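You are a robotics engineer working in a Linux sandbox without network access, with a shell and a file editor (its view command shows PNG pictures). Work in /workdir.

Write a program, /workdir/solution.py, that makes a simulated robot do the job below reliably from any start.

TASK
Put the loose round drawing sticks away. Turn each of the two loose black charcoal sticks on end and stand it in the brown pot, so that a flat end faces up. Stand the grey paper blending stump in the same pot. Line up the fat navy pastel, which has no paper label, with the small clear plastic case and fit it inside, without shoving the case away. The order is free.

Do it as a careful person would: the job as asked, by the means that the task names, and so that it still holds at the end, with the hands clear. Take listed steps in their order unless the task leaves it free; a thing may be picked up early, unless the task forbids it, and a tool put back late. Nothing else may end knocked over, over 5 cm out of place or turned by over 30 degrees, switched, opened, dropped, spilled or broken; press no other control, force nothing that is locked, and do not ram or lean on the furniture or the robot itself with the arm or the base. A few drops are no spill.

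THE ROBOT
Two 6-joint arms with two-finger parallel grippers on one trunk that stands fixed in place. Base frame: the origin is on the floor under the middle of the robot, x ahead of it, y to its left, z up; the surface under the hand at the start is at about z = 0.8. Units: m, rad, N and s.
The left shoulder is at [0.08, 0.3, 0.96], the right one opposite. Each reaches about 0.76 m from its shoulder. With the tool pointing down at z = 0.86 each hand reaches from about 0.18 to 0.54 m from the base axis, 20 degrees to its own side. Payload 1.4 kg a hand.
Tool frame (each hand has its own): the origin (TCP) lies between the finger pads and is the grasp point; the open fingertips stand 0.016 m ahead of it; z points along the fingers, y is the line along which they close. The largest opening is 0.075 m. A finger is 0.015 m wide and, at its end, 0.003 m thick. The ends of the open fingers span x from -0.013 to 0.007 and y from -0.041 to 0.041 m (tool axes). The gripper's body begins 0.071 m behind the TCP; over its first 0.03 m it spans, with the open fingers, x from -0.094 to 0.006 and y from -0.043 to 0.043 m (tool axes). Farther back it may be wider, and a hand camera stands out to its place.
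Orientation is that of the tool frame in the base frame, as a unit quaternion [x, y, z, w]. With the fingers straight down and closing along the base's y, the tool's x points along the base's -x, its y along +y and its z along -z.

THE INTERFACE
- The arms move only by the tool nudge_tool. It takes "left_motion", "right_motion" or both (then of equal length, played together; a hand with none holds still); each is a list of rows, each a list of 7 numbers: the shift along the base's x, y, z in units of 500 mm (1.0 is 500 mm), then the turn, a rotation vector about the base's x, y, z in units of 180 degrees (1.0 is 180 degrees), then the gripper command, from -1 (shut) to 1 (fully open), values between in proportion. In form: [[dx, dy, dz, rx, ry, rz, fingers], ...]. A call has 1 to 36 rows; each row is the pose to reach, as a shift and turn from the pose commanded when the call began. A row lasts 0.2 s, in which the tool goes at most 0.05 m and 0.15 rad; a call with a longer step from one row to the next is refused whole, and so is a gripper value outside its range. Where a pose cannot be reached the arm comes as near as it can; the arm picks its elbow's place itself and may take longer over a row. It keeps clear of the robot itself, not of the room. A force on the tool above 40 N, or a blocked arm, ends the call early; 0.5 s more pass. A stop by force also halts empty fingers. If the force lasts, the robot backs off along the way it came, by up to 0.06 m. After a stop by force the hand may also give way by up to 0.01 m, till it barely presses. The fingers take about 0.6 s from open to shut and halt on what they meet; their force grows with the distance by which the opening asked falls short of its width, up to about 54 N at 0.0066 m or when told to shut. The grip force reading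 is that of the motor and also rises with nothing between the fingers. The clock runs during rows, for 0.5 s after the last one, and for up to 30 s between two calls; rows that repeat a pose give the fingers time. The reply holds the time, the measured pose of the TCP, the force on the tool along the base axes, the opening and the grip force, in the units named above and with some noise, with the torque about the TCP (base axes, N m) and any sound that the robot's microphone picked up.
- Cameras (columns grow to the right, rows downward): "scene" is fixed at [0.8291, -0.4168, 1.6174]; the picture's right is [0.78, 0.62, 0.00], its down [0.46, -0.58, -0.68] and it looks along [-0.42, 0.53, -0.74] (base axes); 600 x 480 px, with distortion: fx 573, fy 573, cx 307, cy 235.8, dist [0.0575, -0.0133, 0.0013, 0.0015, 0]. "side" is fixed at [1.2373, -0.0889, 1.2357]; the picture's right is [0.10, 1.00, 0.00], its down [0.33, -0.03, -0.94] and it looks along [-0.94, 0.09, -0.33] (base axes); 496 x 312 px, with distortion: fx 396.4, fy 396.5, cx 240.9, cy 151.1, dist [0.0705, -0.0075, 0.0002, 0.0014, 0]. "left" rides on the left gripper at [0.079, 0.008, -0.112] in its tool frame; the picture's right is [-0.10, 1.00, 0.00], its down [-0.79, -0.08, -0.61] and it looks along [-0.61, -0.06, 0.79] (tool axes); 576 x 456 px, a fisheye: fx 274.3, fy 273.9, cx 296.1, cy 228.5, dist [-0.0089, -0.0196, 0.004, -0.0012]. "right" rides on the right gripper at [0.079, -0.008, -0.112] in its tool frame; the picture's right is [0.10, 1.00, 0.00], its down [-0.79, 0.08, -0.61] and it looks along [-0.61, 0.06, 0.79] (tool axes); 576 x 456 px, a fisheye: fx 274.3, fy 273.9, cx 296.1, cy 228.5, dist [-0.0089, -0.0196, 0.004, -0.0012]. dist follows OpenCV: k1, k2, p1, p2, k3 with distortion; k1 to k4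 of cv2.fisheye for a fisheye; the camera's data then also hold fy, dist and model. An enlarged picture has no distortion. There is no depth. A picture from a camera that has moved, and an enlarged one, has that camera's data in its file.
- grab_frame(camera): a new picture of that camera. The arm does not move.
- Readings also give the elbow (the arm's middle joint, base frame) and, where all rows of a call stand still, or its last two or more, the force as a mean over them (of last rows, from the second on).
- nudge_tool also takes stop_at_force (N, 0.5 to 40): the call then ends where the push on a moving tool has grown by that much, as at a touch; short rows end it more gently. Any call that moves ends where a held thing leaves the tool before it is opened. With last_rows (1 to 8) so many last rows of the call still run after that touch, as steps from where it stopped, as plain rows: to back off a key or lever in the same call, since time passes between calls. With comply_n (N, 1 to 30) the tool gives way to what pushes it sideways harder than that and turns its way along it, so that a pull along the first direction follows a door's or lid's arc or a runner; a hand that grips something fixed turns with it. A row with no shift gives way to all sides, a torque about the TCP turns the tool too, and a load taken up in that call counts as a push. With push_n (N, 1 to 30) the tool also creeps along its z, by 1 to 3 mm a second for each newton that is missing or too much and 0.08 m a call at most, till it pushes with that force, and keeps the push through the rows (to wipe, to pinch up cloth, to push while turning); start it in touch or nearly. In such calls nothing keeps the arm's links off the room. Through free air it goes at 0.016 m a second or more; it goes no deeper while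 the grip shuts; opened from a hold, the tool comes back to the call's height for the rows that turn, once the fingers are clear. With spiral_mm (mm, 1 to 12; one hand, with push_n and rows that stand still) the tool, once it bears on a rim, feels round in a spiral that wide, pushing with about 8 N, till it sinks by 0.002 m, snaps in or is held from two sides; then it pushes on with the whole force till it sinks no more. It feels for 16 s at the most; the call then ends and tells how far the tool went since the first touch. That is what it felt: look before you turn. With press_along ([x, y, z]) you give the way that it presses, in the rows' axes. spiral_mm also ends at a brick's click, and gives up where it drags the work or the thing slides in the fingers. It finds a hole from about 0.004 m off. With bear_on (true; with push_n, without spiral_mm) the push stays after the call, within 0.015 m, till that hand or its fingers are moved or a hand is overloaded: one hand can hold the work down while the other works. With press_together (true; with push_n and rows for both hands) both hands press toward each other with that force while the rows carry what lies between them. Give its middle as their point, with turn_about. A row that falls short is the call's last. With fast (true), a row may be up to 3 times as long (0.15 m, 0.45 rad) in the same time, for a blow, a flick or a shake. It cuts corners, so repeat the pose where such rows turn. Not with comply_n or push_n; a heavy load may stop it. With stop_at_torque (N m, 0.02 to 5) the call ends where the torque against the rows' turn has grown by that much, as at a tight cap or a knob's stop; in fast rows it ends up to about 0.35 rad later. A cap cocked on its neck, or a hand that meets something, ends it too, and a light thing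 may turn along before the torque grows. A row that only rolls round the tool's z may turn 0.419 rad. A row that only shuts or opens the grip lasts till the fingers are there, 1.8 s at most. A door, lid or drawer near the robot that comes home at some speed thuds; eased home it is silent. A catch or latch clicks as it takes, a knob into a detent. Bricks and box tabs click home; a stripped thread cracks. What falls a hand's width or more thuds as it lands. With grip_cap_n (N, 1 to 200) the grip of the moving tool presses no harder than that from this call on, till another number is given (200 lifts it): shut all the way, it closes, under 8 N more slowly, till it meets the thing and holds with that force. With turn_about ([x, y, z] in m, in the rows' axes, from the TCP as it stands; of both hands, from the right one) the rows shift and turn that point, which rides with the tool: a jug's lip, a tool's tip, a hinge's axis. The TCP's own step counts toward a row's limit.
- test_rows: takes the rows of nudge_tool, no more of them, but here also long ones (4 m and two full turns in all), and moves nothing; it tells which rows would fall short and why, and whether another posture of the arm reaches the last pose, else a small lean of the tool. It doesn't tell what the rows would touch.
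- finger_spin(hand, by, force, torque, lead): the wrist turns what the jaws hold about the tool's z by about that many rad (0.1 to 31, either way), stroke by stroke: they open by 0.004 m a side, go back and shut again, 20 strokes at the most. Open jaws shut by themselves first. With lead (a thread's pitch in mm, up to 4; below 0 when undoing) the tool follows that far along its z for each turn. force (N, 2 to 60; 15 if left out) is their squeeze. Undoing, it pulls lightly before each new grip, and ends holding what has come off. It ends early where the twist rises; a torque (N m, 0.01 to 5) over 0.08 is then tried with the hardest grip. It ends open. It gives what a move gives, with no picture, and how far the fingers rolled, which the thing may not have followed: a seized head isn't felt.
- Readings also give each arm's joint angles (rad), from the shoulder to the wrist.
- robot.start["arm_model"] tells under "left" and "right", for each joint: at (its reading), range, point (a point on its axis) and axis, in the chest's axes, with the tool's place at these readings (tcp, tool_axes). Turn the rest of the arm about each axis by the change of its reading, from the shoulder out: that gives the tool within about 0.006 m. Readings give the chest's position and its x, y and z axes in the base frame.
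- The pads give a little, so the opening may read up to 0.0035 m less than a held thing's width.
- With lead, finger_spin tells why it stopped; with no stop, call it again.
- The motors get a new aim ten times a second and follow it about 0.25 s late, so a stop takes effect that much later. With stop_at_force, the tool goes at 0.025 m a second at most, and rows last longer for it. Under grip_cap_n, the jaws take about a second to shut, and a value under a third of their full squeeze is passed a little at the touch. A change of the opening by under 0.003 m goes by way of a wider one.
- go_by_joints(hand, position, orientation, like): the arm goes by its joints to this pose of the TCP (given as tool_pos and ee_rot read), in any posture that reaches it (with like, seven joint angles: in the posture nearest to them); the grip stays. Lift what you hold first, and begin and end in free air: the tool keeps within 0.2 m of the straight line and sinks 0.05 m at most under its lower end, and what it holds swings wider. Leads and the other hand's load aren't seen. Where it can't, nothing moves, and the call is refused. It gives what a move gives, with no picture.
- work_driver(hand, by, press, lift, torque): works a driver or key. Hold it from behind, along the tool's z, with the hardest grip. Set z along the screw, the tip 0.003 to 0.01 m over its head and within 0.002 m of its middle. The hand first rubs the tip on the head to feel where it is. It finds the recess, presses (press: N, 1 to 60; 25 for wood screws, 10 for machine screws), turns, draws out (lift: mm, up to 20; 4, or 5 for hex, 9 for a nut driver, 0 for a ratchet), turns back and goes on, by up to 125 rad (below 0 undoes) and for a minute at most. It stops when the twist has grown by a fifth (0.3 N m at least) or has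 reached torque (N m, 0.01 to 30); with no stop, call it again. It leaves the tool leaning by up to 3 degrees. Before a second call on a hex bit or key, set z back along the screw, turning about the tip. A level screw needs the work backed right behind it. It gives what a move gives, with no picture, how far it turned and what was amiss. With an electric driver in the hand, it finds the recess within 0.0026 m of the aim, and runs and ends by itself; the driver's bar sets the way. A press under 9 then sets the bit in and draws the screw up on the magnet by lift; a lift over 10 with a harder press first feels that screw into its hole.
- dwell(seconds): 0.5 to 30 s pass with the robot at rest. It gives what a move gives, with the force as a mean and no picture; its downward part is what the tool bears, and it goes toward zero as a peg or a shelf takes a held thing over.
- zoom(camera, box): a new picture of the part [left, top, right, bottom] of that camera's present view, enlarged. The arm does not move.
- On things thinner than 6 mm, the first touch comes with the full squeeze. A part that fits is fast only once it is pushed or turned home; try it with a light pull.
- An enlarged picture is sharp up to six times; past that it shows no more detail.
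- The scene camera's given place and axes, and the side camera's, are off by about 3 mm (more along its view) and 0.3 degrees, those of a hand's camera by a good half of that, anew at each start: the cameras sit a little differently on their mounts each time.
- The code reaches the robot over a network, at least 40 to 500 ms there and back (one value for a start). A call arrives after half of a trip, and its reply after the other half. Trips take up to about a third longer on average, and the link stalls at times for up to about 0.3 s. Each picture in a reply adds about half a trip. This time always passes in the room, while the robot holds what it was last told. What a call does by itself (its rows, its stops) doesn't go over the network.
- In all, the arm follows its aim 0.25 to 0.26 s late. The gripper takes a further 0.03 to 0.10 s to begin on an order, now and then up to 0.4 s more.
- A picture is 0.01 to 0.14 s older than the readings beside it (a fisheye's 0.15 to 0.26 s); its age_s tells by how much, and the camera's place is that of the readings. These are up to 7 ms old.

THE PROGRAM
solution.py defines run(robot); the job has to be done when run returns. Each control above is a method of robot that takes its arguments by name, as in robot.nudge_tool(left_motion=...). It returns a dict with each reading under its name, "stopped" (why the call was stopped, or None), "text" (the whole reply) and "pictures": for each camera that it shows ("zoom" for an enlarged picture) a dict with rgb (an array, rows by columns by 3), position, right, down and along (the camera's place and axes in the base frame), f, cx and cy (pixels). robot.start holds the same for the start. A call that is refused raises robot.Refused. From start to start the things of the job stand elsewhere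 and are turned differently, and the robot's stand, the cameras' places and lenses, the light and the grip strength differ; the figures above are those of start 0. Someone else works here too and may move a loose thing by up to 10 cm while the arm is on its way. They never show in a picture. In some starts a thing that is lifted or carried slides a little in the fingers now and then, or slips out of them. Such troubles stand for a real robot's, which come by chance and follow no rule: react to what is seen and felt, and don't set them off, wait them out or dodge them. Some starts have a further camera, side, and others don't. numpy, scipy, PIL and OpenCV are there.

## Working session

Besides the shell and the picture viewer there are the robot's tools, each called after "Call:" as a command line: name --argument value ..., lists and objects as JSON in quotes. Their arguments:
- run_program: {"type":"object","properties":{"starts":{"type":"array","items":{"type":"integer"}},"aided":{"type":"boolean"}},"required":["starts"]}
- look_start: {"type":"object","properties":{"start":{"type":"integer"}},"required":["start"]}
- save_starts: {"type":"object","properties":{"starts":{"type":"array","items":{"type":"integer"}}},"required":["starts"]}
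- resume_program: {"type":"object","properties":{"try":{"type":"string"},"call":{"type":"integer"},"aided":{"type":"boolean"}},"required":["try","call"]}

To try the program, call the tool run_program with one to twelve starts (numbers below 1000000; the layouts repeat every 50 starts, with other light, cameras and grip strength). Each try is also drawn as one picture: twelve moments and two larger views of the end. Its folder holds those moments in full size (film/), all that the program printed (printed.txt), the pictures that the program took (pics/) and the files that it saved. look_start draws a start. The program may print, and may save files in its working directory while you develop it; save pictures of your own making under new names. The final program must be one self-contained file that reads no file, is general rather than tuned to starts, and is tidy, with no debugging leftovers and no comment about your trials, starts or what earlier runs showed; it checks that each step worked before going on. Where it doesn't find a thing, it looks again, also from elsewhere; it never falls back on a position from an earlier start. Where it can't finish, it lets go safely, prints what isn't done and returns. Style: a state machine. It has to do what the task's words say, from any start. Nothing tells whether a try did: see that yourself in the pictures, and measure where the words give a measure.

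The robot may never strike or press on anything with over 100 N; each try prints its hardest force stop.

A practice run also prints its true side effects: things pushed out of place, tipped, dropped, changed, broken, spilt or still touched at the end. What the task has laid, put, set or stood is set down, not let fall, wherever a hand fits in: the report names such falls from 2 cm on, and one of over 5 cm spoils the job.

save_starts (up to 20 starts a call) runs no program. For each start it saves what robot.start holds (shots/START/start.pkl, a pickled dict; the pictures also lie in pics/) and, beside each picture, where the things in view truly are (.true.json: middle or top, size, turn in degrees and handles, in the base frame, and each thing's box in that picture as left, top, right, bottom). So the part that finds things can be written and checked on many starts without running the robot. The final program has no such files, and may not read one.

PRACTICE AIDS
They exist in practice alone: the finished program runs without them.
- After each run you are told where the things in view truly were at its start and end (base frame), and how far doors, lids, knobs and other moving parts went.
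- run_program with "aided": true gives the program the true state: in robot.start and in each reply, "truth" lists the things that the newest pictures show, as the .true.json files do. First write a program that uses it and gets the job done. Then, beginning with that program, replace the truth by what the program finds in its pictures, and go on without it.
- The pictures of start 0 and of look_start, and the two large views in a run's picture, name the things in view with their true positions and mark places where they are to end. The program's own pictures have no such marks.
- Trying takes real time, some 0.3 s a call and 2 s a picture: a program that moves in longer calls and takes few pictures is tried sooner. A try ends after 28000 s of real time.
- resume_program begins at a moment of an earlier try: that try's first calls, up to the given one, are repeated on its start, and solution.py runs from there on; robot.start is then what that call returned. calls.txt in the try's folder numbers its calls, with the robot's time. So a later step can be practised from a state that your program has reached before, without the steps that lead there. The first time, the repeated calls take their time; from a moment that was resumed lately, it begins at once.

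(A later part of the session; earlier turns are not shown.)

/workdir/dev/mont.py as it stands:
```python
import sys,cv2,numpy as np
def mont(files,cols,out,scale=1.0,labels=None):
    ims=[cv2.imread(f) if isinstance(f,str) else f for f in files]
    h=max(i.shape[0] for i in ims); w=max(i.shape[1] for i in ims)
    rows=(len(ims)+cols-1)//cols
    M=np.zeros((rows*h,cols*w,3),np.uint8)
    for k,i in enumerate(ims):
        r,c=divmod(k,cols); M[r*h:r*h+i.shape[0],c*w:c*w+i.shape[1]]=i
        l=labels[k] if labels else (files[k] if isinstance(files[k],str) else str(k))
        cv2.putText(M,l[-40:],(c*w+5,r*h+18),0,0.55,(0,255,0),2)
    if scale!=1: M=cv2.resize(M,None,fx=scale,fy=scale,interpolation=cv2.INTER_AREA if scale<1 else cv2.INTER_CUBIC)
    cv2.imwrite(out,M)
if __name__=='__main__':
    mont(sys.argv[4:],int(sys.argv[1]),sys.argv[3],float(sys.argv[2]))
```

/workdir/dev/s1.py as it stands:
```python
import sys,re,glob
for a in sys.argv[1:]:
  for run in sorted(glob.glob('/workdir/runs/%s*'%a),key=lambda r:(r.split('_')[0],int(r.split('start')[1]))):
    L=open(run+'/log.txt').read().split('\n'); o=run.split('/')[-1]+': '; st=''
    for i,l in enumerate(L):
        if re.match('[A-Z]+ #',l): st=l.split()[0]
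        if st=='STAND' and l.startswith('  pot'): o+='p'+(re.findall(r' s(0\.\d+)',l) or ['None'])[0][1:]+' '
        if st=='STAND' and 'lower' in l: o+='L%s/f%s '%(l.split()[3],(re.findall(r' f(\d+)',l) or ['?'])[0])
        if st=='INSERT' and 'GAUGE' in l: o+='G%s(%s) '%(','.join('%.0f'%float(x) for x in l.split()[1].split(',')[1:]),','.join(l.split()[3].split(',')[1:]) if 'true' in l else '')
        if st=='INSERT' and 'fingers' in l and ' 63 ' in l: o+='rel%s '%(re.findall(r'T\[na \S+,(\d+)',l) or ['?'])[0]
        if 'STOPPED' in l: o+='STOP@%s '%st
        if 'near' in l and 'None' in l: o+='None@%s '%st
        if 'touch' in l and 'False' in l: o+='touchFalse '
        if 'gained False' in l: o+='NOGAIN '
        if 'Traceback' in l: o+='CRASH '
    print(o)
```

Call:
run_program --starts '[16,17,19,24,26,28,29,31,32,33,34,35]' --aided true

```text
start 16: the program ran to its end; ended at 363 s after 164 calls; force stops 0; side effects: none; picture: runs/019_start16/film.png
truly, at the start (base frame, m): charcoal stick middle [0.509, 0.027, 0.805], turned -89.0 degrees; brush water pot middle [0.767, 0.029, 0.842], turned 178.0 degrees; charcoal stick middle [0.472, 0.169, 0.805], turned -117.0 degrees; paper blending stump middle [0.353, 0.116, 0.807], turned -158.0 degrees; fat pastel middle [0.397, -0.013, 0.811], turned 71.0 degrees; clear case top [0.428, -0.22, 0.804], turned -41.0 degrees; clear pastel case middle [0.428, -0.22, 0.813], turned -41.0 degrees; blue working pastel middle [0.644, 0.299, 0.812], turned -7.0 degrees; pastel dish middle [0.65, 0.28, 0.807], turned -94.0 degrees; green working pastel middle [0.644, 0.227, 0.812], turned -7.0 degrees; red working pastel middle [0.656, 0.335, 0.812], turned -1.0 degrees; yellow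 working pastel middle [0.656, 0.263, 0.812], turned -1.0 degrees; square pastel middle [0.61, -0.454, 0.815], turned -90.0 degrees; square pastel middle [0.63, -0.454, 0.815], turned -89.0 degrees; square pastel middle [0.61, -0.501, 0.815], turned -90.0 degrees; square pastel middle [0.65, -0.453, 0.815], turned -90.0 degrees
truly, at the end (base frame, m): charcoal stick middle [0.764, 0.013, 0.862], turned 97.0 degrees; brush water pot middle [0.767, 0.029, 0.842], turned 178.0 degrees; charcoal stick middle [0.761, 0.047, 0.862], turned -122.0 degrees; paper blending stump middle [0.79, 0.029, 0.874], turned -20.0 degrees; fat pastel middle [0.429, -0.219, 0.815], turned 141.0 degrees; clear case top [0.428, -0.219, 0.804], turned -40.0 degrees; clear pastel case middle [0.428, -0.219, 0.813], turned -40.0 degrees; square pastel middle [0.61, -0.454, 0.815], turned -90.0 degrees; square pastel middle [0.61, -0.501, 0.815], turned -90.0 degrees; square pastel middle [0.61, -0.548, 0.815], turned -89.0 degrees; square pastel middle [0.63, -0.454, 0.815], turned -89.0 degrees; square pastel middle [0.61, -0.594, 0.815], turned -90.0 degrees; square pastel middle [0.63, -0.5, 0.815], turned -90.0 degrees; square pastel middle [0.63, -0.548, 0.814], turned -90.0 degrees; square pastel middle [0.61, -0.642, 0.815], turned -90.0 degrees; square pastel middle [0.65, -0.453, 0.815], turned -90.0 degrees
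Everything is put away.
ap gr st ap gr st ap gr ap gr al in ap gr st t=358

start 17: the program ran to its end; ended at 261 s after 133 calls; force stops 0; side effects: none; picture: runs/019_start17/film.png
truly, at the start (base frame, m): charcoal stick middle [0.503, 0.033, 0.805], turned -58.0 degrees; brush water pot middle [0.762, 0.044, 0.842], turned -7.0 degrees; charcoal stick middle [0.404, -0.025, 0.805], turned 54.0 degrees; paper blending stump middle [0.336, 0.155, 0.807], turned -114.0 degrees; fat pastel middle [0.299, -0.052, 0.811], turned 85.0 degrees; clear case top [0.377, -0.187, 0.804], turned -120.0 degrees; clear pastel case middle [0.377, -0.187, 0.813], turned -120.0 degrees; blue working pastel middle [0.594, 0.249, 0.812], turned -7.0 degrees; red working pastel middle [0.606, 0.285, 0.812], turned -1.0 degrees; pastel dish middle [0.6, 0.23, 0.807], turned -94.0 degrees; yellow working pastel middle [0.606, 0.213, 0.812], turned -1.0 degrees; green working pastel middle [0.594, 0.177, 0.812], turned -7.0 degrees; square pastel middle [0.56, -0.504, 0.815], turned -90.0 degrees; sanguine pastel pencil middle [0.64, 0.42, 0.804], turned -2.0 degrees; square pastel middle [0.58, -0.504, 0.815], turned -89.0 degrees; square pastel middle [0.6, -0.503, 0.815], turned -90.0 degrees
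truly, at the end (base frame, m): charcoal stick middle [0.775, 0.033, 0.862], turned -47.0 degrees; brush water pot middle [0.762, 0.044, 0.842], turned -7.0 degrees; charcoal stick middle [0.77, 0.059, 0.861], turned 110.0 degrees; paper blending stump middle [0.757, 0.04, 0.876], turned -127.0 degrees; fat pastel middle [0.377, -0.19, 0.815], turned 60.0 degrees; clear case top [0.375, -0.19, 0.804], turned -120.0 degrees; clear pastel case middle [0.375, -0.19, 0.813], turned -120.0 degrees; square pastel middle [0.56, -0.504, 0.815], turned -90.0 degrees; square pastel middle [0.56, -0.551, 0.815], turned -90.0 degrees; square pastel middle [0.58, -0.504, 0.815], turned -89.0 degrees; square pastel middle [0.56, -0.598, 0.815], turned -89.0 degrees; square pastel middle [0.58, -0.55, 0.815], turned -90.0 degrees; square pastel middle [0.56, -0.644, 0.815], turned -90.0 degrees; square pastel middle [0.58, -0.598, 0.814], turned -90.0 degrees; square pastel middle [0.6, -0.503, 0.815], turned -90.0 degrees; square pastel middle [0.6, -0.55, 0.815], turned -90.0 degrees
Everything is put away.
ap gr st ap gr st ap gr st ap gr al in t=257

start 19: the program ran to its end; ended at 455 s after 207 calls; force stops 0; side effects: none; picture: runs/019_start19/film.png
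truly, at the start (base frame, m): charcoal stick middle [0.573, 0.12, 0.805], turned 84.0 degrees; brush water pot middle [0.684, 0.036, 0.842], turned -116.0 degrees; charcoal stick middle [0.508, 0.168, 0.805], turned 71.0 degrees; paper blending stump middle [0.428, 0.037, 0.807], turned 22.0 degrees; fat pastel middle [0.441, -0.206, 0.811], turned 19.0 degrees; clear case top [0.503, -0.08, 0.804], turned -41.0 degrees; clear pastel case middle [0.503, -0.08, 0.813], turned -41.0 degrees; blue working pastel middle [0.694, 0.299, 0.812], turned -7.0 degrees; green working pastel middle [0.694, 0.227, 0.812], turned -7.0 degrees; pastel dish middle [0.7, 0.28, 0.807], turned -94.0 degrees; red working pastel middle [0.706, 0.335, 0.812], turned -1.0 degrees; yellow working pastel middle [0.706, 0.263, 0.812], turned -1.0 degrees; square pastel middle [0.66, -0.501, 0.815], turned -90.0 degrees; square pastel middle [0.68, -0.5, 0.815], turned -90.0 degrees; square pastel middle [0.66, -0.548, 0.815], turned -89.0 degrees; square pastel middle [0.68, -0.548, 0.814], turned -90.0 degrees
truly, at the end (base frame, m): charcoal stick middle [0.687, 0.015, 0.864], turned -109.0 degrees; brush water pot middle [0.684, 0.036, 0.842], turned -116.0 degrees; charcoal stick middle [0.704, 0.046, 0.863], turned 82.0 degrees; paper blending stump middle [0.697, 0.031, 0.866], turned 170.0 degrees; fat pastel middle [0.503, -0.078, 0.815], turned 140.0 degrees; clear case top [0.503, -0.08, 0.804], turned -41.0 degrees
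Everything is put away.
ap gr st ap gr st ap ap gr al in ap gr ap gr ap gr st t=450

start 24: the program ran to its end; ended at 306 s after 158 calls; force stops 0; side effects: none; picture: runs/019_start24/film.png
truly, at the start (base frame, m): charcoal stick middle [0.533, 0.196, 0.805], turned 70.0 degrees; brush water pot middle [0.627, 0.112, 0.842], turned 81.0 degrees; charcoal stick middle [0.453, 0.028, 0.805], turned -128.0 degrees; paper blending stump middle [0.362, 0.165, 0.807], turned 139.0 degrees; fat pastel middle [0.366, -0.069, 0.811], turned -35.0 degrees; clear case top [0.473, -0.199, 0.804], turned 103.0 degrees; clear pastel case middle [0.473, -0.199, 0.813], turned 103.0 degrees; blue working pastel middle [0.644, 0.299, 0.812], turned -7.0 degrees; pastel dish middle [0.65, 0.28, 0.807], turned -94.0 degrees; green working pastel middle [0.644, 0.227, 0.812], turned -7.0 degrees; red working pastel middle [0.656, 0.335, 0.812], turned -1.0 degrees; yellow working pastel middle [0.656, 0.263, 0.812], turned -1.0 degrees; square pastel middle [0.61, -0.454, 0.815], turned -90.0 degrees; square pastel middle [0.63, -0.454, 0.815], turned -89.0 degrees; square pastel middle [0.61, -0.501, 0.815], turned -90.0 degrees; square pastel middle [0.65, -0.453, 0.815], turned -90.0 degrees
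truly, at the end (base frame, m): charcoal stick middle [0.606, 0.114, 0.862], turned -58.0 degrees; brush water pot middle [0.627, 0.112, 0.842], turned 81.0 degrees; charcoal stick middle [0.623, 0.093, 0.863], turned 93.0 degrees; paper blending stump middle [0.633, 0.1, 0.866], turned 106.0 degrees; fat pastel middle [0.474, -0.203, 0.815], turned -75.0 degrees; clear case top [0.472, -0.199, 0.804], turned 104.0 degrees; clear pastel case middle [0.472, -0.199, 0.813], turned 104.0 degrees; square pastel middle [0.61, -0.454, 0.815], turned -90.0 degrees; square pastel middle [0.61, -0.501, 0.815], turned -90.0 degrees; square pastel middle [0.61, -0.548, 0.815], turned -89.0 degrees; square pastel middle [0.61, -0.594, 0.815], turned -90.0 degrees; square pastel middle [0.63, -0.454, 0.815], turned -89.0 degrees; square pastel middle [0.63, -0.5, 0.815], turned -90.0 degrees; square pastel middle [0.63, -0.548, 0.814], turned -90.0 degrees; square pastel middle [0.61, -0.642, 0.815], turned -90.0 degrees; square pastel middle [0.63, -0.595, 0.814], turned -90.0 degrees
Everything is put away.
ap gr st ap gr st re st ap gr st ap gr al in t=302

start 26: the program ran to its end; ended at 329 s after 184 calls; force stops 0; side effects: none; picture: runs/019_start26/film.png
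truly, at the start (base frame, m): charcoal stick middle [0.533, 0.008, 0.805], turned -81.0 degrees; brush water pot middle [0.75, 0.029, 0.842], turned 102.0 degrees; charcoal stick middle [0.513, 0.194, 0.805], turned 57.0 degrees; paper blending stump middle [0.345, 0.221, 0.807], turned -131.0 degrees; fat pastel middle [0.398, -0.12, 0.811], turned 88.0 degrees; clear case top [0.485, -0.173, 0.804], turned -160.0 degrees; clear pastel case middle [0.485, -0.173, 0.813], turned -160.0 degrees; blue working pastel middle [0.644, 0.299, 0.812], turned -7.0 degrees; green working pastel middle [0.644, 0.227, 0.812], turned -7.0 degrees; pastel dish middle [0.65, 0.28, 0.807], turned -94.0 degrees; red working pastel middle [0.656, 0.335, 0.812], turned -1.0 degrees; yellow working pastel middle [0.656, 0.263, 0.812], turned -1.0 degrees; square pastel middle [0.61, -0.454, 0.815], turned -90.0 degrees; square pastel middle [0.63, -0.454, 0.815], turned -89.0 degrees; square pastel middle [0.61, -0.501, 0.815], turned -90.0 degrees; square pastel middle [0.65, -0.453, 0.815], turned -90.0 degrees
truly, at the end (base frame, m): charcoal stick middle [0.761, 0.017, 0.861], turned -2.0 degrees; brush water pot middle [0.75, 0.029, 0.842], turned 102.0 degrees; charcoal stick middle [0.768, 0.041, 0.864], turned -179.0 degrees; paper blending stump middle [0.727, 0.027, 0.874], turned 17.0 degrees; fat pastel middle [0.484, -0.173, 0.815], turned 21.0 degrees; clear case top [0.485, -0.173, 0.804], turned -160.0 degrees; square pastel middle [0.61, -0.454, 0.815], turned -90.0 degrees; square pastel middle [0.61, -0.501, 0.815], turned -90.0 degrees; square pastel middle [0.61, -0.548, 0.815], turned -89.0 degrees; clear pastel case middle [0.485, -0.173, 0.813], turned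 -160.0 degrees; square pastel middle [0.61, -0.594, 0.815], turned -90.0 degrees; square pastel middle [0.63, -0.454, 0.815], turned -89.0 degrees; square pastel middle [0.63, -0.5, 0.815], turned -90.0 degrees; square pastel middle [0.63, -0.548, 0.814], turned -90.0 degrees; square pastel middle [0.61, -0.642, 0.815], turned -90.0 degrees
Everything is put away.
ap gr st ap gr st ap gr ap gr al in ap ap gr st t=325

start 28: the program ran to its end; ended at 290 s after 148 calls; force stops 0; side effects: none; picture: runs/019_start28/film.png
truly, at the start (base frame, m): charcoal stick middle [0.486, 0.129, 0.805], turned 96.0 degrees; brush water pot middle [0.702, 0.031, 0.842], turned 9.0 degrees; charcoal stick middle [0.454, -0.03, 0.805], turned -83.0 degrees; paper blending stump middle [0.388, 0.075, 0.807], turned -85.0 degrees; fat pastel middle [0.34, -0.09, 0.811], turned 18.0 degrees; clear case top [0.412, -0.182, 0.804], turned 98.0 degrees; clear pastel case middle [0.412, -0.182, 0.813], turned 98.0 degrees; blue working pastel middle [0.594, 0.299, 0.812], turned -7.0 degrees; pastel dish middle [0.6, 0.28, 0.807], turned -94.0 degrees; green working pastel middle [0.594, 0.227, 0.812], turned -7.0 degrees; red working pastel middle [0.606, 0.335, 0.812], turned -1.0 degrees; yellow working pastel middle [0.606, 0.263, 0.812], turned -1.0 degrees; square pastel middle [0.56, -0.454, 0.815], turned -90.0 degrees; square pastel middle [0.58, -0.454, 0.815], turned -89.0 degrees; square pastel middle [0.6, -0.453, 0.815], turned -90.0 degrees; square pastel middle [0.56, -0.501, 0.815], turned -90.0 degrees
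truly, at the end (base frame, m): charcoal stick middle [0.708, 0.05, 0.864], turned 68.0 degrees; brush water pot middle [0.702, 0.031, 0.842], turned 9.0 degrees; charcoal stick middle [0.717, 0.017, 0.862], turned 10.0 degrees; paper blending stump middle [0.726, 0.031, 0.875], turned -178.0 degrees; fat pastel middle [0.414, -0.185, 0.815], turned 97.0 degrees; clear case top [0.412, -0.182, 0.804], turned 97.0 degrees; square pastel middle [0.56, -0.501, 0.815], turned -90.0 degrees; square pastel middle [0.56, -0.454, 0.815], turned -90.0 degrees; square pastel middle [0.56, -0.548, 0.815], turned -89.0 degrees; clear pastel case middle [0.412, -0.182, 0.813], turned 97.0 degrees; square pastel middle [0.56, -0.594, 0.815], turned -90.0 degrees; square pastel middle [0.58, -0.5, 0.815], turned -90.0 degrees; square pastel middle [0.58, -0.454, 0.815], turned -89.0 degrees; square pastel middle [0.58, -0.548, 0.814], turned -90.0 degrees; square pastel middle [0.56, -0.642, 0.815], turned -90.0 degrees; square pastel middle [0.58, -0.595, 0.814], turned -90.0 degrees
Everything is put away.
ap gr st ap gr st ap gr st ap gr al in t=285

start 29: the program ran to its end; ended at 340 s after 171 calls; force stops 2, the hardest at 40 N; side effects: none; picture: runs/019_start29/film.png
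truly, at the start (base frame, m): charcoal stick middle [0.551, 0.088, 0.805], turned 98.0 degrees; brush water pot middle [0.764, 0.001, 0.842], turned 32.0 degrees; charcoal stick middle [0.473, 0.17, 0.805], turned 116.0 degrees; paper blending stump middle [0.41, 0.11, 0.807], turned -90.0 degrees; fat pastel middle [0.359, 0.047, 0.811], turned -168.0 degrees; clear case top [0.527, -0.122, 0.804], turned -57.0 degrees; clear pastel case middle [0.527, -0.122, 0.813], turned -57.0 degrees; blue working pastel middle [0.644, 0.299, 0.812], turned -7.0 degrees; pastel dish middle [0.65, 0.28, 0.807], turned -94.0 degrees; green working pastel middle [0.644, 0.227, 0.812], turned -7.0 degrees; red working pastel middle [0.656, 0.335, 0.812], turned -1.0 degrees; yellow working pastel middle [0.656, 0.263, 0.812], turned -1.0 degrees; square pastel middle [0.61, -0.454, 0.815], turned -90.0 degrees; square pastel middle [0.63, -0.454, 0.815], turned -89.0 degrees; square pastel middle [0.61, -0.501, 0.815], turned -90.0 degrees; square pastel middle [0.65, -0.453, 0.815], turned -90.0 degrees
truly, at the end (base frame, m): charcoal stick middle [0.745, 0.002, 0.861], turned 137.0 degrees; brush water pot middle [0.763, 0.004, 0.842], turned 35.0 degrees; charcoal stick middle [0.78, 0.018, 0.863], turned -10.0 degrees; paper blending stump middle [0.777, 0.004, 0.866], turned 179.0 degrees; fat pastel middle [0.524, -0.121, 0.815], turned 123.0 degrees; clear case top [0.525, -0.123, 0.804], turned -58.0 degrees; square pastel middle [0.61, -0.454, 0.815], turned -90.0 degrees; square pastel middle [0.61, -0.501, 0.815], turned -90.0 degrees; square pastel middle [0.61, -0.548, 0.815], turned -89.0 degrees; square pastel middle [0.63, -0.454, 0.815], turned -89.0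 degrees; square pastel middle [0.61, -0.594, 0.815], turned -90.0 degrees; square pastel middle [0.63, -0.5, 0.815], turned -90.0 degrees; square pastel middle [0.63, -0.548, 0.814], turned -90.0 degrees; square pastel middle [0.61, -0.642, 0.815], turned -90.0 degrees; square pastel middle [0.65, -0.453, 0.815], turned -90.0 degrees; square pastel middle [0.63, -0.595, 0.814], turned -90.0 degrees
STOP 113 stopped in row 15 (left hand): the force on the tool passed its limit at 40 N (t
STOP 125 stopped in row 3 (left hand): the force on the tool passed its limit at 40 N (th
Everything is put away.
ap gr st ap gr st ap gr st ap gr al in t=336

start 31: the program ran to its end; ended at 290 s after 128 calls; force stops 0; side effects: none; picture: runs/019_start31/film.png
truly, at the start (base frame, m): charcoal stick middle [0.529, 0.179, 0.805], turned -98.0 degrees; brush water pot middle [0.779, 0.129, 0.842], turned 69.0 degrees; charcoal stick middle [0.358, 0.11, 0.805], turned 166.0 degrees; paper blending stump middle [0.336, 0.249, 0.807], turned 123.0 degrees; fat pastel middle [0.361, -0.089, 0.811], turned -26.0 degrees; clear case top [0.514, -0.147, 0.804], turned 60.0 degrees; clear pastel case middle [0.514, -0.147, 0.813], turned 60.0 degrees; square pastel middle [0.61, -0.404, 0.815], turned -90.0 degrees; green working pastel middle [0.644, 0.277, 0.812], turned -7.0 degrees; blue working pastel middle [0.644, 0.349, 0.812], turned -7.0 degrees; square pastel middle [0.63, -0.404, 0.815], turned -89.0 degrees; pastel dish middle [0.65, 0.33, 0.807], turned -94.0 degrees; yellow working pastel middle [0.656, 0.313, 0.812], turned -1.0 degrees; square pastel middle [0.61, -0.451, 0.815], turned -90.0 degrees; red working pastel middle [0.656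, 0.385, 0.812], turned -1.0 degrees; square pastel middle [0.65, -0.403, 0.815], turned -90.0 degrees
truly, at the end (base frame, m): charcoal stick middle [0.787, 0.141, 0.86], turned -84.0 degrees; brush water pot middle [0.779, 0.129, 0.842], turned 69.0 degrees; charcoal stick middle [0.76, 0.136, 0.864], turned -12.0 degrees; paper blending stump middle [0.78, 0.106, 0.873], turned 114.0 degrees; fat pastel middle [0.513, -0.15, 0.815], turned -120.0 degrees; clear case top [0.513, -0.147, 0.804], turned 60.0 degrees; square pastel middle [0.61, -0.451, 0.815], turned -90.0 degrees; square pastel middle [0.61, -0.498, 0.815], turned -89.0 degrees; square pastel middle [0.61, -0.544, 0.815], turned -90.0 degrees; square pastel middle [0.61, -0.404, 0.815], turned -90.0 degrees; square pastel middle [0.61, -0.592, 0.815], turned -90.0 degrees; square pastel middle [0.63, -0.45, 0.815], turned -90.0 degrees; square pastel middle [0.63, -0.498, 0.814], turned -90.0 degrees; square pastel middle [0.63, -0.404, 0.815], turned -89.0 degrees; square pastel middle [0.63, -0.545, 0.814], turned -90.0 degrees
Everything is put away.
ap gr st ap gr st ap gr st ap gr al in t=285

start 32: the program ran to its end; ended at 336 s after 153 calls; force stops 0; side effects: none; picture: runs/019_start32/film.png
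truly, at the start (base frame, m): charcoal stick middle [0.553, 0.098, 0.805], turned -92.0 degrees; brush water pot middle [0.676, 0.07, 0.842], turned 28.0 degrees; charcoal stick middle [0.387, 0.109, 0.805], turned -49.0 degrees; paper blending stump middle [0.373, 0.205, 0.807], turned 11.0 degrees; fat pastel middle [0.403, -0.154, 0.811], turned 76.0 degrees; clear case top [0.395, -0.052, 0.804], turned 138.0 degrees; blue working pastel middle [0.644, 0.299, 0.812], turned -7.0 degrees; clear pastel case middle [0.395, -0.052, 0.813], turned 138.0 degrees; pastel dish middle [0.65, 0.28, 0.807], turned -94.0 degrees; green working pastel middle [0.644, 0.227, 0.812], turned -7.0 degrees; red working pastel middle [0.656, 0.335, 0.812], turned -1.0 degrees; yellow working pastel middle [0.656, 0.263, 0.812], turned -1.0 degrees; square pastel middle [0.61, -0.501, 0.815], turned -90.0 degrees; square pastel middle [0.63, -0.5, 0.815], turned -90.0 degrees; square pastel middle [0.61, -0.548, 0.815], turned -89.0 degrees; sanguine pastel pencil middle [0.69, 0.47, 0.804], turned -2.0 degrees
truly, at the end (base frame, m): charcoal stick middle [0.684, 0.058, 0.86], turned 86.0 degrees; brush water pot middle [0.676, 0.07, 0.842], turned 28.0 degrees; charcoal stick middle [0.698, 0.073, 0.863], turned 65.0 degrees; paper blending stump middle [0.677, 0.072, 0.876], turned -13.0 degrees; fat pastel middle [0.4, -0.054, 0.815], turned 137.0 degrees; clear case top [0.395, -0.051, 0.804], turned 137.0 degrees; square pastel middle [0.61, -0.454, 0.815], turned -90.0 degrees; square pastel middle [0.61, -0.501, 0.815], turned -90.0 degrees; square pastel middle [0.61, -0.548, 0.815], turned -89.0 degrees; square pastel middle [0.63, -0.454, 0.815], turned -89.0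 degrees; square pastel middle [0.63, -0.5, 0.815], turned -90.0 degrees; square pastel middle [0.63, -0.548, 0.814], turned -90.0 degrees; square pastel middle [0.65, -0.453, 0.815], turned -90.0 degrees; square pastel middle [0.65, -0.5, 0.815], turned -90.0 degrees
Everything is put away.
ap gr st ap gr st ap ap gr st ap gr al in t=330

start 33: the program ran to its end; ended at 390 s after 186 calls; force stops 0; side effects: none; picture: runs/019_start33/film.png
truly, at the start (base frame, m): charcoal stick middle [0.513, 0.079, 0.805], turned 86.0 degrees; brush water pot middle [0.744, 0.101, 0.842], turned 21.0 degrees; charcoal stick middle [0.365, 0.088, 0.805], turned -87.0 degrees; paper blending stump middle [0.419, 0.297, 0.807], turned 174.0 degrees; fat pastel middle [0.386, -0.157, 0.811], turned 23.0 degrees; clear case top [0.426, 0.014, 0.804], turned 89.0 degrees; square pastel middle [0.61, -0.404, 0.815], turned -90.0 degrees; green working pastel middle [0.644, 0.277, 0.812], turned -7.0 degrees; blue working pastel middle [0.644, 0.349, 0.812], turned -7.0 degrees; square pastel middle [0.63, -0.404, 0.815], turned -89.0 degrees; pastel dish middle [0.65, 0.33, 0.807], turned -94.0 degrees; yellow working pastel middle [0.656, 0.313, 0.812], turned -1.0 degrees; square pastel middle [0.61, -0.451, 0.815], turned -90.0 degrees; red working pastel middle [0.656, 0.385, 0.812], turned -1.0 degrees; square pastel middle [0.63, -0.45, 0.815], turned -90.0 degrees; square pastel middle [0.61, -0.498, 0.815], turned -89.0 degrees
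truly, at the end (base frame, m): charcoal stick middle [0.762, 0.11, 0.862], turned 80.0 degrees; brush water pot middle [0.744, 0.101, 0.842], turned 20.0 degrees; charcoal stick middle [0.741, 0.083, 0.863], turned 58.0 degrees; paper blending stump middle [0.752, 0.111, 0.876], turned -162.0 degrees; fat pastel middle [0.426, 0.016, 0.815], turned 89.0 degrees; clear case top [0.426, 0.014, 0.804], turned 89.0 degrees; square pastel middle [0.61, -0.451, 0.815], turned -90.0 degrees; square pastel middle [0.61, -0.498, 0.815], turned -89.0 degrees; square pastel middle [0.61, -0.404, 0.815], turned -90.0 degrees; square pastel middle [0.61, -0.544, 0.815], turned -90.0 degrees; square pastel middle [0.61, -0.592, 0.815], turned -90.0 degrees; square pastel middle [0.63, -0.45, 0.815], turned -90.0 degrees; square pastel middle [0.63, -0.498, 0.814], turned -90.0 degrees; square pastel middle [0.63, -0.404, 0.815], turned -89.0 degrees; square pastel middle [0.63, -0.545, 0.814], turned -90.0 degrees
Everything is put away.
ap gr st ap gr st ap gr al in ap gr la ap ap gr la ap gr st t=385

start 34: the program ran to its end; ended at 320 s after 144 calls; force stops 0; side effects: none; picture: runs/019_start34/film.png
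truly, at the start (base frame, m): charcoal stick middle [0.523, 0.097, 0.805], turned -80.0 degrees; brush water pot middle [0.643, 0.045, 0.842], turned -110.0 degrees; charcoal stick middle [0.445, 0.078, 0.805], turned -72.0 degrees; paper blending stump middle [0.42, 0.244, 0.807], turned 104.0 degrees; fat pastel middle [0.321, 0.083, 0.811], turned 75.0 degrees; clear case top [0.463, -0.192, 0.804], turned -151.0 degrees; clear pastel case middle [0.463, -0.192, 0.813], turned -151.0 degrees; square pastel middle [0.61, -0.404, 0.815], turned -90.0 degrees; green working pastel middle [0.644, 0.277, 0.812], turned -7.0 degrees; blue working pastel middle [0.644, 0.349, 0.812], turned -7.0 degrees; square pastel middle [0.63, -0.404, 0.815], turned -89.0 degrees; pastel dish middle [0.65, 0.33, 0.807], turned -94.0 degrees; yellow working pastel middle [0.656, 0.313, 0.812], turned -1.0 degrees; square pastel middle [0.61, -0.451, 0.815], turned -90.0 degrees; red working pastel middle [0.656, 0.385, 0.812], turned -1.0 degrees; square pastel middle [0.65, -0.403, 0.815], turned -90.0 degrees
truly, at the end (base frame, m): charcoal stick middle [0.645, 0.021, 0.866], turned 102.0 degrees; brush water pot middle [0.643, 0.045, 0.842], turned -110.0 degrees; charcoal stick middle [0.655, 0.063, 0.863], turned 104.0 degrees; paper blending stump middle [0.662, 0.034, 0.873], turned 152.0 degrees; fat pastel middle [0.462, -0.193, 0.815], turned -150.0 degrees; clear case top [0.463, -0.192, 0.804], turned -151.0 degrees; clear pastel case middle [0.463, -0.192, 0.813], turned -151.0 degrees; square pastel middle [0.61, -0.498, 0.815], turned -89.0 degrees; square pastel middle [0.61, -0.451, 0.815], turned -90.0 degrees; square pastel middle [0.61, -0.544, 0.815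], turned -90.0 degrees; square pastel middle [0.61, -0.404, 0.815], turned -90.0 degrees; square pastel middle [0.61, -0.592, 0.815], turned -90.0 degrees; square pastel middle [0.63, -0.498, 0.814], turned -90.0 degrees; square pastel middle [0.63, -0.45, 0.815], turned -90.0 degrees; square pastel middle [0.63, -0.545, 0.814], turned -90.0 degrees; square pastel middle [0.63, -0.404, 0.815], turned -89.0 degrees
Everything is put away.
ap gr st ap gr st ap gr st ap gr al in t=315

start 35: the program ran to its end; ended at 290 s after 146 calls; force stops 0; side effects: none; picture: runs/019_start35/film.png
truly, at the start (base frame, m): charcoal stick middle [0.55, 0.06, 0.805], turned -90.0 degrees; brush water pot middle [0.599, -0.071, 0.842], turned -62.0 degrees; charcoal stick middle [0.471, 0.124, 0.805], turned -92.0 degrees; paper blending stump middle [0.426, 0.02, 0.807], turned 166.0 degrees; fat pastel middle [0.469, -0.105, 0.811], turned 56.0 degrees; clear case top [0.494, -0.263, 0.804], turned -6.0 degrees; clear pastel case middle [0.494, -0.263, 0.813], turned -6.0 degrees; blue working pastel middle [0.644, 0.249, 0.812], turned -7.0 degrees; red working pastel middle [0.656, 0.285, 0.812], turned -1.0 degrees; pastel dish middle [0.65, 0.23, 0.807], turned -94.0 degrees; yellow working pastel middle [0.656, 0.213, 0.812], turned -1.0 degrees; green working pastel middle [0.644, 0.177, 0.812], turned -7.0 degrees; square pastel middle [0.61, -0.504, 0.815], turned -90.0 degrees; square pastel middle [0.63, -0.504, 0.815], turned -89.0 degrees; sanguine pastel pencil middle [0.69, 0.42, 0.804], turned -2.0 degrees; square pastel middle [0.65, -0.503, 0.815], turned -90.0 degrees
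truly, at the end (base frame, m): charcoal stick middle [0.601, -0.092, 0.865], turned 84.0 degrees; brush water pot middle [0.6, -0.07, 0.842], turned -62.0 degrees; charcoal stick middle [0.618, -0.062, 0.862], turned -105.0 degrees; paper blending stump middle [0.604, -0.051, 0.871], turned 64.0 degrees; fat pastel middle [0.491, -0.266, 0.815], turned 174.0 degrees; clear case top [0.494, -0.265, 0.804], turned -6.0 degrees; clear pastel case middle [0.494, -0.265, 0.813], turned -6.0 degrees; square pastel middle [0.61, -0.504, 0.815], turned -90.0 degrees; square pastel middle [0.61, -0.551, 0.815], turned -90.0 degrees; square pastel middle [0.61, -0.598, 0.815], turned -89.0 degrees; square pastel middle [0.63, -0.504, 0.815], turned -89.0 degrees; square pastel middle [0.63, -0.55, 0.815], turned -90.0 degrees
Everything is put away.
ap gr st ap gr st ap gr al in ap gr st t=286
```

```bash
cd /workdir; python3 dev/s1.py 019; grep -E '^#(11[0-9]|12[0-7]) ' runs/019_start29/moves.txt | cut -c1-420
```

```text
019_start16: p.66 L1.1/f805 p.67 L2.3/f804 None@GRIP rel831 p.68 L4.7/f805 
019_start17: p.73 L1.8/f806 p.78 L-0.2/f806 p.64 L0.9/f803 rel833 
019_start19: p.80 L-4.6/f804 p.70 L0.6/f804 None@APPROACH rel839 None@GRIP None@GRIP p.69 L-2.5/f803 
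019_start24: p.83 L1.7/f804 p.83 L25.6/f832 L25.2/f832 p.82 L1.1/f806 p.82 L1.6/f805 rel827 
019_start26: p.75 L0.6/f804 p.71 L-1.9/f804 None@GRIP rel827 None@APPROACH p.72 L4.3/f807 
019_start28: p.77 L2.1/f804 p.74 L1.2/f804 p.68 L1.0/f804 rel833 
019_start29: p.69 L0.1/f804 p.71 L5.4/f804 p.73 L12.5/f810 STOP@STAND L7.5/f821 STOP@SURVEY rel833 
019_start31: p.71 L-0.9/f804 p.71 L-0.8/f803 p.62 L-1.6/f804 rel830 
019_start32: p.85 L1.2/f808 p.79 L1.8/f806 None@APPROACH p.88 L0.2/f803 rel836 
019_start33: p.77 L0.5/f804 p.77 L1.9/f804 rel830 p.74 L-3.0/f803 
019_start34: p.91 L1.9/f804 p.69 L0.6/f804 p.64 L-1.1/f803 rel829 
019_start35: p.79 L1.6/f805 p.66 L0.9/f804 rel831 p.83 L1.2/f808 
#110 t220.9 go<_g<lower l rows2 cmd -1,0,-6 got 1,0,0 at 754,8,950 F [-1  0  2]  T[bl 772,12,882 y-49 t94 f809] T[po 764,1,842 y32 t0] | el0.56 
#111 t222.2 go<_g<lower l rows3 cmd -2,0,-6 got 1,-1,0 at 755,7,951 F [ 8 -4  3]  T[bl 773,12,882 y-47 t94 f809] T[po 764,1,842 y32 t0] | el0.56 
#112 t224.7 go<_g<rise l rows9 cmd -0,0,36 got -7,2,4 at 748,9,955 F [-1  0  0]  T[bl 759,15,883 y-73 t93 f810] T[po 764,3,843 y35 t0] | el0.47 
#113 t228.4 wiggle<g<stand l rows36 cmd 0,-0,-4 got 3,-4,6 at 751,5,961 F [13 -4 -2]  T[bl 756,11,882 y-87 t93 f809] T[po 764,3,842 y35 t0] | el0.41 stops so far: 1, the hardest at 40 N / stopped in row 15 (left hand): the force on the tool passed its limit at 40 N (the readings are from after the stop); the commanded pose is now the measured one
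#114 t230.5 go<_g<lower l rows7 cmd 0,1,-11 got -0,2,-0 at 751,7,961 F [11 -5  0]  T[bl 762,9,888 y-71 t94 f815] T[po 764,3,842 y35 t0] | el0.48 stops so far: 1, the hardest at 40 N
#115 t232.0 go<_g<lower l rows4 cmd -0,1,-8 got -1,-0,-9 at 750,7,951 F [11 -5  0]  T[bl 764,9,879 y-70 t94 f806] T[po 764,3,842 y35 t0] | el0.56 stops so far: 1, the hardest at 40 N
#116 t233.3 go<_g<lower l rows3 cmd 1,1,-6 got 1,1,-1 at 751,8,950 F [ 8 -3 -1]  T[bl 766,9,879 y-64 t94 f806] T[po 764,3,842 y35 t0] | el0.58 stops so far: 1, the hardest at 40 N
#117 t234.6 go<_g<lower l rows3 cmd 0,0,-6 got -0,-1,-2 at 751,7,948 F [ 4 -1 -2]  T[bl 767,9,877 y-66 t94 f804] T[po 764,3,842 y35 t0] | el0.59 stops so far: 1, the hardest at 40 N
#118 t235.9 go<_g<lower l rows3 cmd 0,1,-6 got 0,1,-1 at 751,8,947 F [-3  1  0]  T[bl 766,9,876 y-69 t94 f803] T[po 764,3,842 y35 t0] | el0.59 stops so far: 1, the hardest at 40 N
#119 t237.2 go<_g<lower l rows3 cmd -0,0,-6 got 2,-1,0 at 753,7,947 F [ 8 -4  1]  T[bl 767,8,876 y-72 t94 f803] T[po 764,3,842 y35 t0] | el0.57 stops so far: 1, the hardest at 40 N
#120 t238.5 go<_g<lower l rows3 cmd -1,1,-6 got -0,-0,-0 at 753,7,947 F [ 9 -4  2]  T[bl 766,9,876 y-79 t94 f804] T[po 764,3,842 y35 t0] | el0.57 stops so far: 1, the hardest at 40 N
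#121 t239.6 go<_g<lower l rows2 cmd -1,1,-6 got -1,-0,-1 at 752,7,946 F [-8  3  1]  T[bl 766,9,876 y-82 t94 f804] T[po 764,3,842 y35 t0] | el0.58 stops so far: 1, the hardest at 40 N
#122 t242.3 go<_g<rise l rows10 cmd 0,-0,31 got -3,2,19 at 749,9,966 F [-15   7  -1]  T[bl 754,14,893 y-113 t93 f821] T[po 763,4,842 y35 t0] | el0.44 stops so far: 1, the hardest at 40 N
#123 t243.4 set_fingers<_set<stand l rows1 cmd 0,0,0 got 0,0,0 at 749,9,966 F [-10   4   0]  T[bl 777,5,866 y179 t70 f799] T[po 763,4,842 y35 t0] | el0.43 stops so far: 1, the hardest at 40 N
#124 t248.9 go<_g<stand l rows24 cmd -69,106,111 got -72,108,81 at 677,117,1047 F [-18   5 -11]  T[bl 777,4,866 y179 t70 f799] T[po 763,4,842 y35 t0] | el0.39 stops so far: 1, the hardest at 40 N
#125 t250.1 swing<g<park l rows32 cmd -462,353,-109 got -2,6,-17 at 675,123,1030 F [ 4 -1  1]  T[bl 777,4,866 y179 t70 f799] T[po 763,4,842 y35 t0] | el0.40 stops so far: 2, the hardest at 40 N / stopped in row 3 (left hand): the force on the tool passed its limit at 40 N (the readings are from after the stop); the commanded pose is now the measured one
```

```bash
cd /workdir; awk '/^STAND/{n++} n==3' runs/019_start29/log.txt | cut -c1-200 | head -24; echo; awk '/^STAND/{n++} n==2||n==3' runs/019_start24/log.txt | cut -c1-200 | head -24
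```

```text
STAND #92 t=186
  held #94 41.4,0.0,20.6 -> 42.5,-1.1,21.5 b15->16 s0.74  true-in-tool 36,-5,20 wt1  T[bl 411,107,851 y-89 t58 f841]
  swing #95 l True to 676,112,1024 miss -0.5,-6.0,-1.1 gap13.3
  held #98 42.5,-1.1,21.5 -> 40.5,-0.6,23.1 b16->19 s0.69  true-in-tool 59,5,29 wt76  T[bl 673,125,959 y171 t87 f887]
  pot #98 po 777,-2,864 y-0 s0.73 d 13,1,21 tilt [-3.2 -1.1]  T[po 764,1,842 y32 t0]
  go #99 miss 0.4,-0.7,-9.6  T[bl 759,17,1008 y-35 t96 f935] T[po 764,1,842 y32 t0]
  go #100 miss 0.9,-0.1,10.8  T[bl 760,15,953 y-43 t95 f880] T[po 764,1,842 y32 t0]
  lower #112 left 12.5  T[bl 759,15,883 y-73 t93 f810] T[po 764,3,843 y35 t0]
   STOPPED stopped in row 15 (left hand): the force on the tool passed its limit at 40 N (the readings are from after the stop); the commanded pose is now the measured one
  wiggle #113 751,5,961  T[bl 756,11,882 y-87 t93 f809] T[po 764,3,842 y35 t0]
  lower #122 left 7.5  T[bl 754,14,893 y-113 t93 f821] T[po 763,4,842 y35 t0]
  fingers #123 38 gap 38.1 at 749,9,966  T[bl 754,14,893 y-113 t93 f821] T[po 763,4,842 y35 t0] =>  T[bl 777,5,866 y179 t70 f799] T[po 763,4,842 y35 t0]
  go #124 miss -1.1,-0.6,25.5  T[bl 777,4,866 y179 t70 f799] T[po 763,4,842 y35 t0]
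SURVEY #124 t=249
   STOPPED stopped in row 3 (left hand): the force on the tool passed its limit at 40 N (the readings are from after the stop); the commanded pose is now the measured one
  swing #125 l False to 220,470,950 miss -455.3,347.2,-79.8 gap38.1
  spot po po 764,-1,842 y0 s0.84
  gained True
  spot ch 
  spot bl 
  spot na na 363,43,812 y13 s0.69
  spot cl cl 529,-125,814 y123 s0.86
  edge 0.302 stood 3 boxed False things 3
CHOOSE #130 t=250

STAND #53 t=103
  held #54 40.2,0.0,28.4 -> 41.3,-0.3,28.9 b19->19 s0.78  true-in-tool 39,6,29 wt0  T[ch 450,27,846 y-128 t12 f840]
  swing #55 l True to 547,196,1015 miss 1.4,3.0,-6.9 gap8.8
  held #57 41.3,-0.3,28.9 -> 41.8,-0.3,29.0 b19->19 s0.74  true-in-tool 45,2,29 wt71  T[ch 544,203,969 y137 t73 f909]
  pot #57 po 630,104,856 y0 s0.83 d -0,-4,13 tilt [-0.8  4. ]  T[po 627,112,842 y81 t0]
  go #58 miss 3.1,-4.7,-3.6  T[ch 628,116,1004 y96 t89 f942] T[po 627,112,842 y81 t0]
  go #59 miss -2.3,1.2,-7.9  T[ch 634,110,973 y91 t90 f912] T[po 627,112,842 y81 t0]
  lower #67 left 25.6  T[ch 632,112,894 y96 t89 f832] T[po 627,112,842 y81 t0]
  wiggle #68 619,107,948  T[ch 631,112,894 y98 t88 f832] T[po 627,112,842 y81 t0]
  lower #73 left 25.2  T[ch 631,115,894 y98 t88 f832] T[po 627,112,842 y81 t0]
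  go #74 miss 8.2,-1.8,16.5  T[ch 531,208,991 y142 t68 f934] T[po 627,112,842 y81 t0]
RELOCATE #74 t=145
  swing #75 l True to 487,64,873 miss -0.7,-3.1,-11.0 gap8.8
  spot po po 630,109,842 y0 s0.90
STAND #76 t=151
  held #77 41.8,-0.3,29.0 -> 41.3,0.1,28.9 b19->19 s0.78  true-in-tool 38,7,31 wt2  T[ch 457,34,865 y-132 t10 f857]
  swing #78 l True to 547,197,1015 miss 1.7,5.7,9.2 gap8.8
  held #80 41.3,0.1,28.9 -> 42.3,0.0,29.2 b19->19 s0.73  true-in-tool 45,2,29 wt70  T[ch 542,200,953 y140 t71 f894]
  pot #80 po 629,106,856 y0 s0.82 d -1,-3,14 tilt [-1.1  4.3]  T[po 627,112,842 y81 t0]
  go #81 miss 1.9,-3.2,-4.9  T[ch 628,116,1005 y93 t89 f943] T[po 627,112,842 y81 t0]
  go #82 miss -2.2,-0.5,-6.3  T[ch 632,112,972 y90 t90 f910] T[po 627,112,842 y81 t0]
  lower #89 left 1.1  T[ch 629,114,868 y94 t89 f806] T[po 627,112,842 y81 t0]
  fingers #90 34 gap 33.8 at 617,109,922  T[ch 629,114,868 y94 t89 f806] T[po 627,112,842 y81 t0] =>  T[ch 628,99,860 y85 t88 f804] T[po 627,112,842 y81 t0]
  go #91 miss -2.8,0.7,14.3  T[ch 610,120,863 y-41 t96 f804] T[po 627,112,842 y81 t0]
```

```bash
cd /workdir; for s in 019_start16 019_start19 019_start26 019_start32 018_start9; do echo == $s; grep -B4 'near.*None' runs/$s/log.txt | cut -c1-150; done; cat dev/e1.py
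```

```text
== 019_start16
  swing #79 l True to 391,128,862 miss -2.6,-0.7,-6.5 gap38.0
  near #80 bl 352,110,799 y21 s0.80 d 3.3,-1.5,-8.5  T[bl 353,116,807 y-158 t0 f800]
GRIP #80 t=182
  touch #82 True misread -2.6 miss -0.6,1.0,-0.0
  near #83 None d   T[bl 353,116,807 y-158 t0 f800]
== 019_start19
CHOOSE #77 t=148
  plan bl 435,39,807 y22 s0.84 left b22 r0 cost 0.0 
APPROACH #77 t=148
  swing #79 l True to 392,22,862 miss -0.3,-1.2,0.5 gap38.0
  near #81 None d   T[bl 516,44,807 y22 t81 f799]
--
GRIP #134 t=288
  touch #136 True misread 1.6 miss -0.8,1.6,-0.7
  near #138 bl 527,47,792 y20 s0.59 d 9.8,3.7,-15.2  T[bl 516,44,807 y22 t81 f799]
  touch #140 True misread 1.2 miss -0.4,6.1,-0.3
  near #142 None d   T[bl 516,44,807 y22 t81 f799]
--
GRIP #154 t=336
  touch #157 True misread 2.7 miss -2.9,2.6,-0.2
  near #159 bl 528,49,789 y18 s0.63 d 9.5,6.0,-18.3  T[bl 516,44,807 y22 t81 f799]
  touch #161 True misread 1.8 miss 1.5,3.4,-0.4
  near #163 None d   T[bl 516,44,807 y22 t81 f799]
== 019_start26
  swing #88 l True to 376,262,862 miss -1.3,-1.7,-6.2 gap38.0
  near #89 bl 352,220,807 y52 s0.90 d 4.7,-7.6,-0.5  T[bl 345,221,807 y-131 t0 f800]
GRIP #89 t=165
  touch #91 True misread -0.3 miss 0.1,0.1,-0.1
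  near #93 None d   T[bl 419,281,807 y-134 t111 f798]
--
CHOOSE #140 t=231
  plan bl 651,221,807 y177 s0.65 left b-30 r3 cost 21.9 via bl 540,240,807 y105 s0.00
APPROACH #140 t=231
  swing #141 l True to 646,221,862 miss 1.7,-3.3,10.6 gap38.0
  near #142 None d   T[bl 415,284,807 y-135 t137 f797]
== 019_start32
CHOOSE #71 t=153
  plan bl 375,206,807 y10 s0.95 left b14 r0 cost 0.7 
APPROACH #71 t=153
  swing #72 l True to 419,214,862 miss -1.7,0.4,-1.6 gap38.1
  near #73 None d   T[bl 354,136,807 y-48 t57 f797]
== 018_start9
CHOOSE #41 t=74
  plan bl 307,221,807 y40 s0.81 left b22 r0 cost 0.0 
APPROACH #41 t=74
  swing #42 l True to 343,251,862 miss -0.8,-2.7,0.1 gap38.1
  near #43 None d   T[bl 303,220,807 y40 t0 f800]
import sys,pickle,numpy as np,cv2
sys.path.insert(0,'/workdir/dev')
from sol import *
from mont import mont
K={k.name:k for k in (CHARCOAL,STUMP,PASTEL,CASE,POT)}
def load(run): return pickle.load(open('/workdir/runs/%s/ev.pkl'%run,'rb'))
def view_of(e):
    v=View(e['pic']); v.eye=e['eye']; m=np.unpackbits(e['nan'])[:v.colours[...,0].size].reshape(v.colours.shape[:2]).astype(bool); v.colours[m]=np.nan; return v
def draw(v,things,col=(0,255,0),img=None,S=2,gain=1):
    if img is None:
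        img=cv2.resize(np.uint8(np.clip(v.picture['rgb'][...,::-1].astype(float)*gain,0,255)),None,fx=S,fy=S,interpolation=cv2.INTER_CUBIC)
    for t in things:
        for part,spots,n in outlines(v,t.kind,t.pose):
            for p in v.pixels(spots): cv2.circle(img,tuple(np.int32(np.round((p+.5)*S-.5))),1,col,-1)
    return img
def show(e,S=2,exp=True,gain=1):
    v=view_of(e); img=draw(v,[Thing(K[n],p,s) for n,p,s in e['things']],S=S,gain=gain)
    if exp and e['tag'] in('near','pot'): draw(v,[Thing(K[e['exp'][0]],e['exp'][1])],(0,0,255),img,S)
    return img
if __name__=='__main__':
    ev=load(sys.argv[1]); ns=[int(a) for a in sys.argv[2:]]; ims=[]
    for n in ns:
        es=[e for e in ev if e.get('pic',{}).get('n')==n]; img=show(es[0])
        for e in es[1:]: draw(view_of(e),[Thing(K[n],p,s) for n,p,s in e['things']],(0,255,255),img)
        cv2.putText(img,str(n),(10,30),0,1,(0,0,255),2); ims.append(img)
    h=max(i.shape[0] for i in ims); w=max(i.shape[1] for i in ims); ims=[cv2.copyMakeBorder(i,0,h-i.shape[0],0,w-i.shape[1],0) for i in ims]
    c=1 if len(ims)==1 else 2 if len(ims)<=4 else 3
    while len(ims)%c: ims.append(np.zeros_like(ims[0]))
    out=np.vstack([np.hstack(ims[i:i+c]) for i in range(0,len(ims),c)]); f=min(1,1700/out.shape[1]); cv2.imwrite('/tmp/e.png',cv2.resize(out,None,fx=f,fy=f,interpolation=cv2.INTER_AREA))
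```

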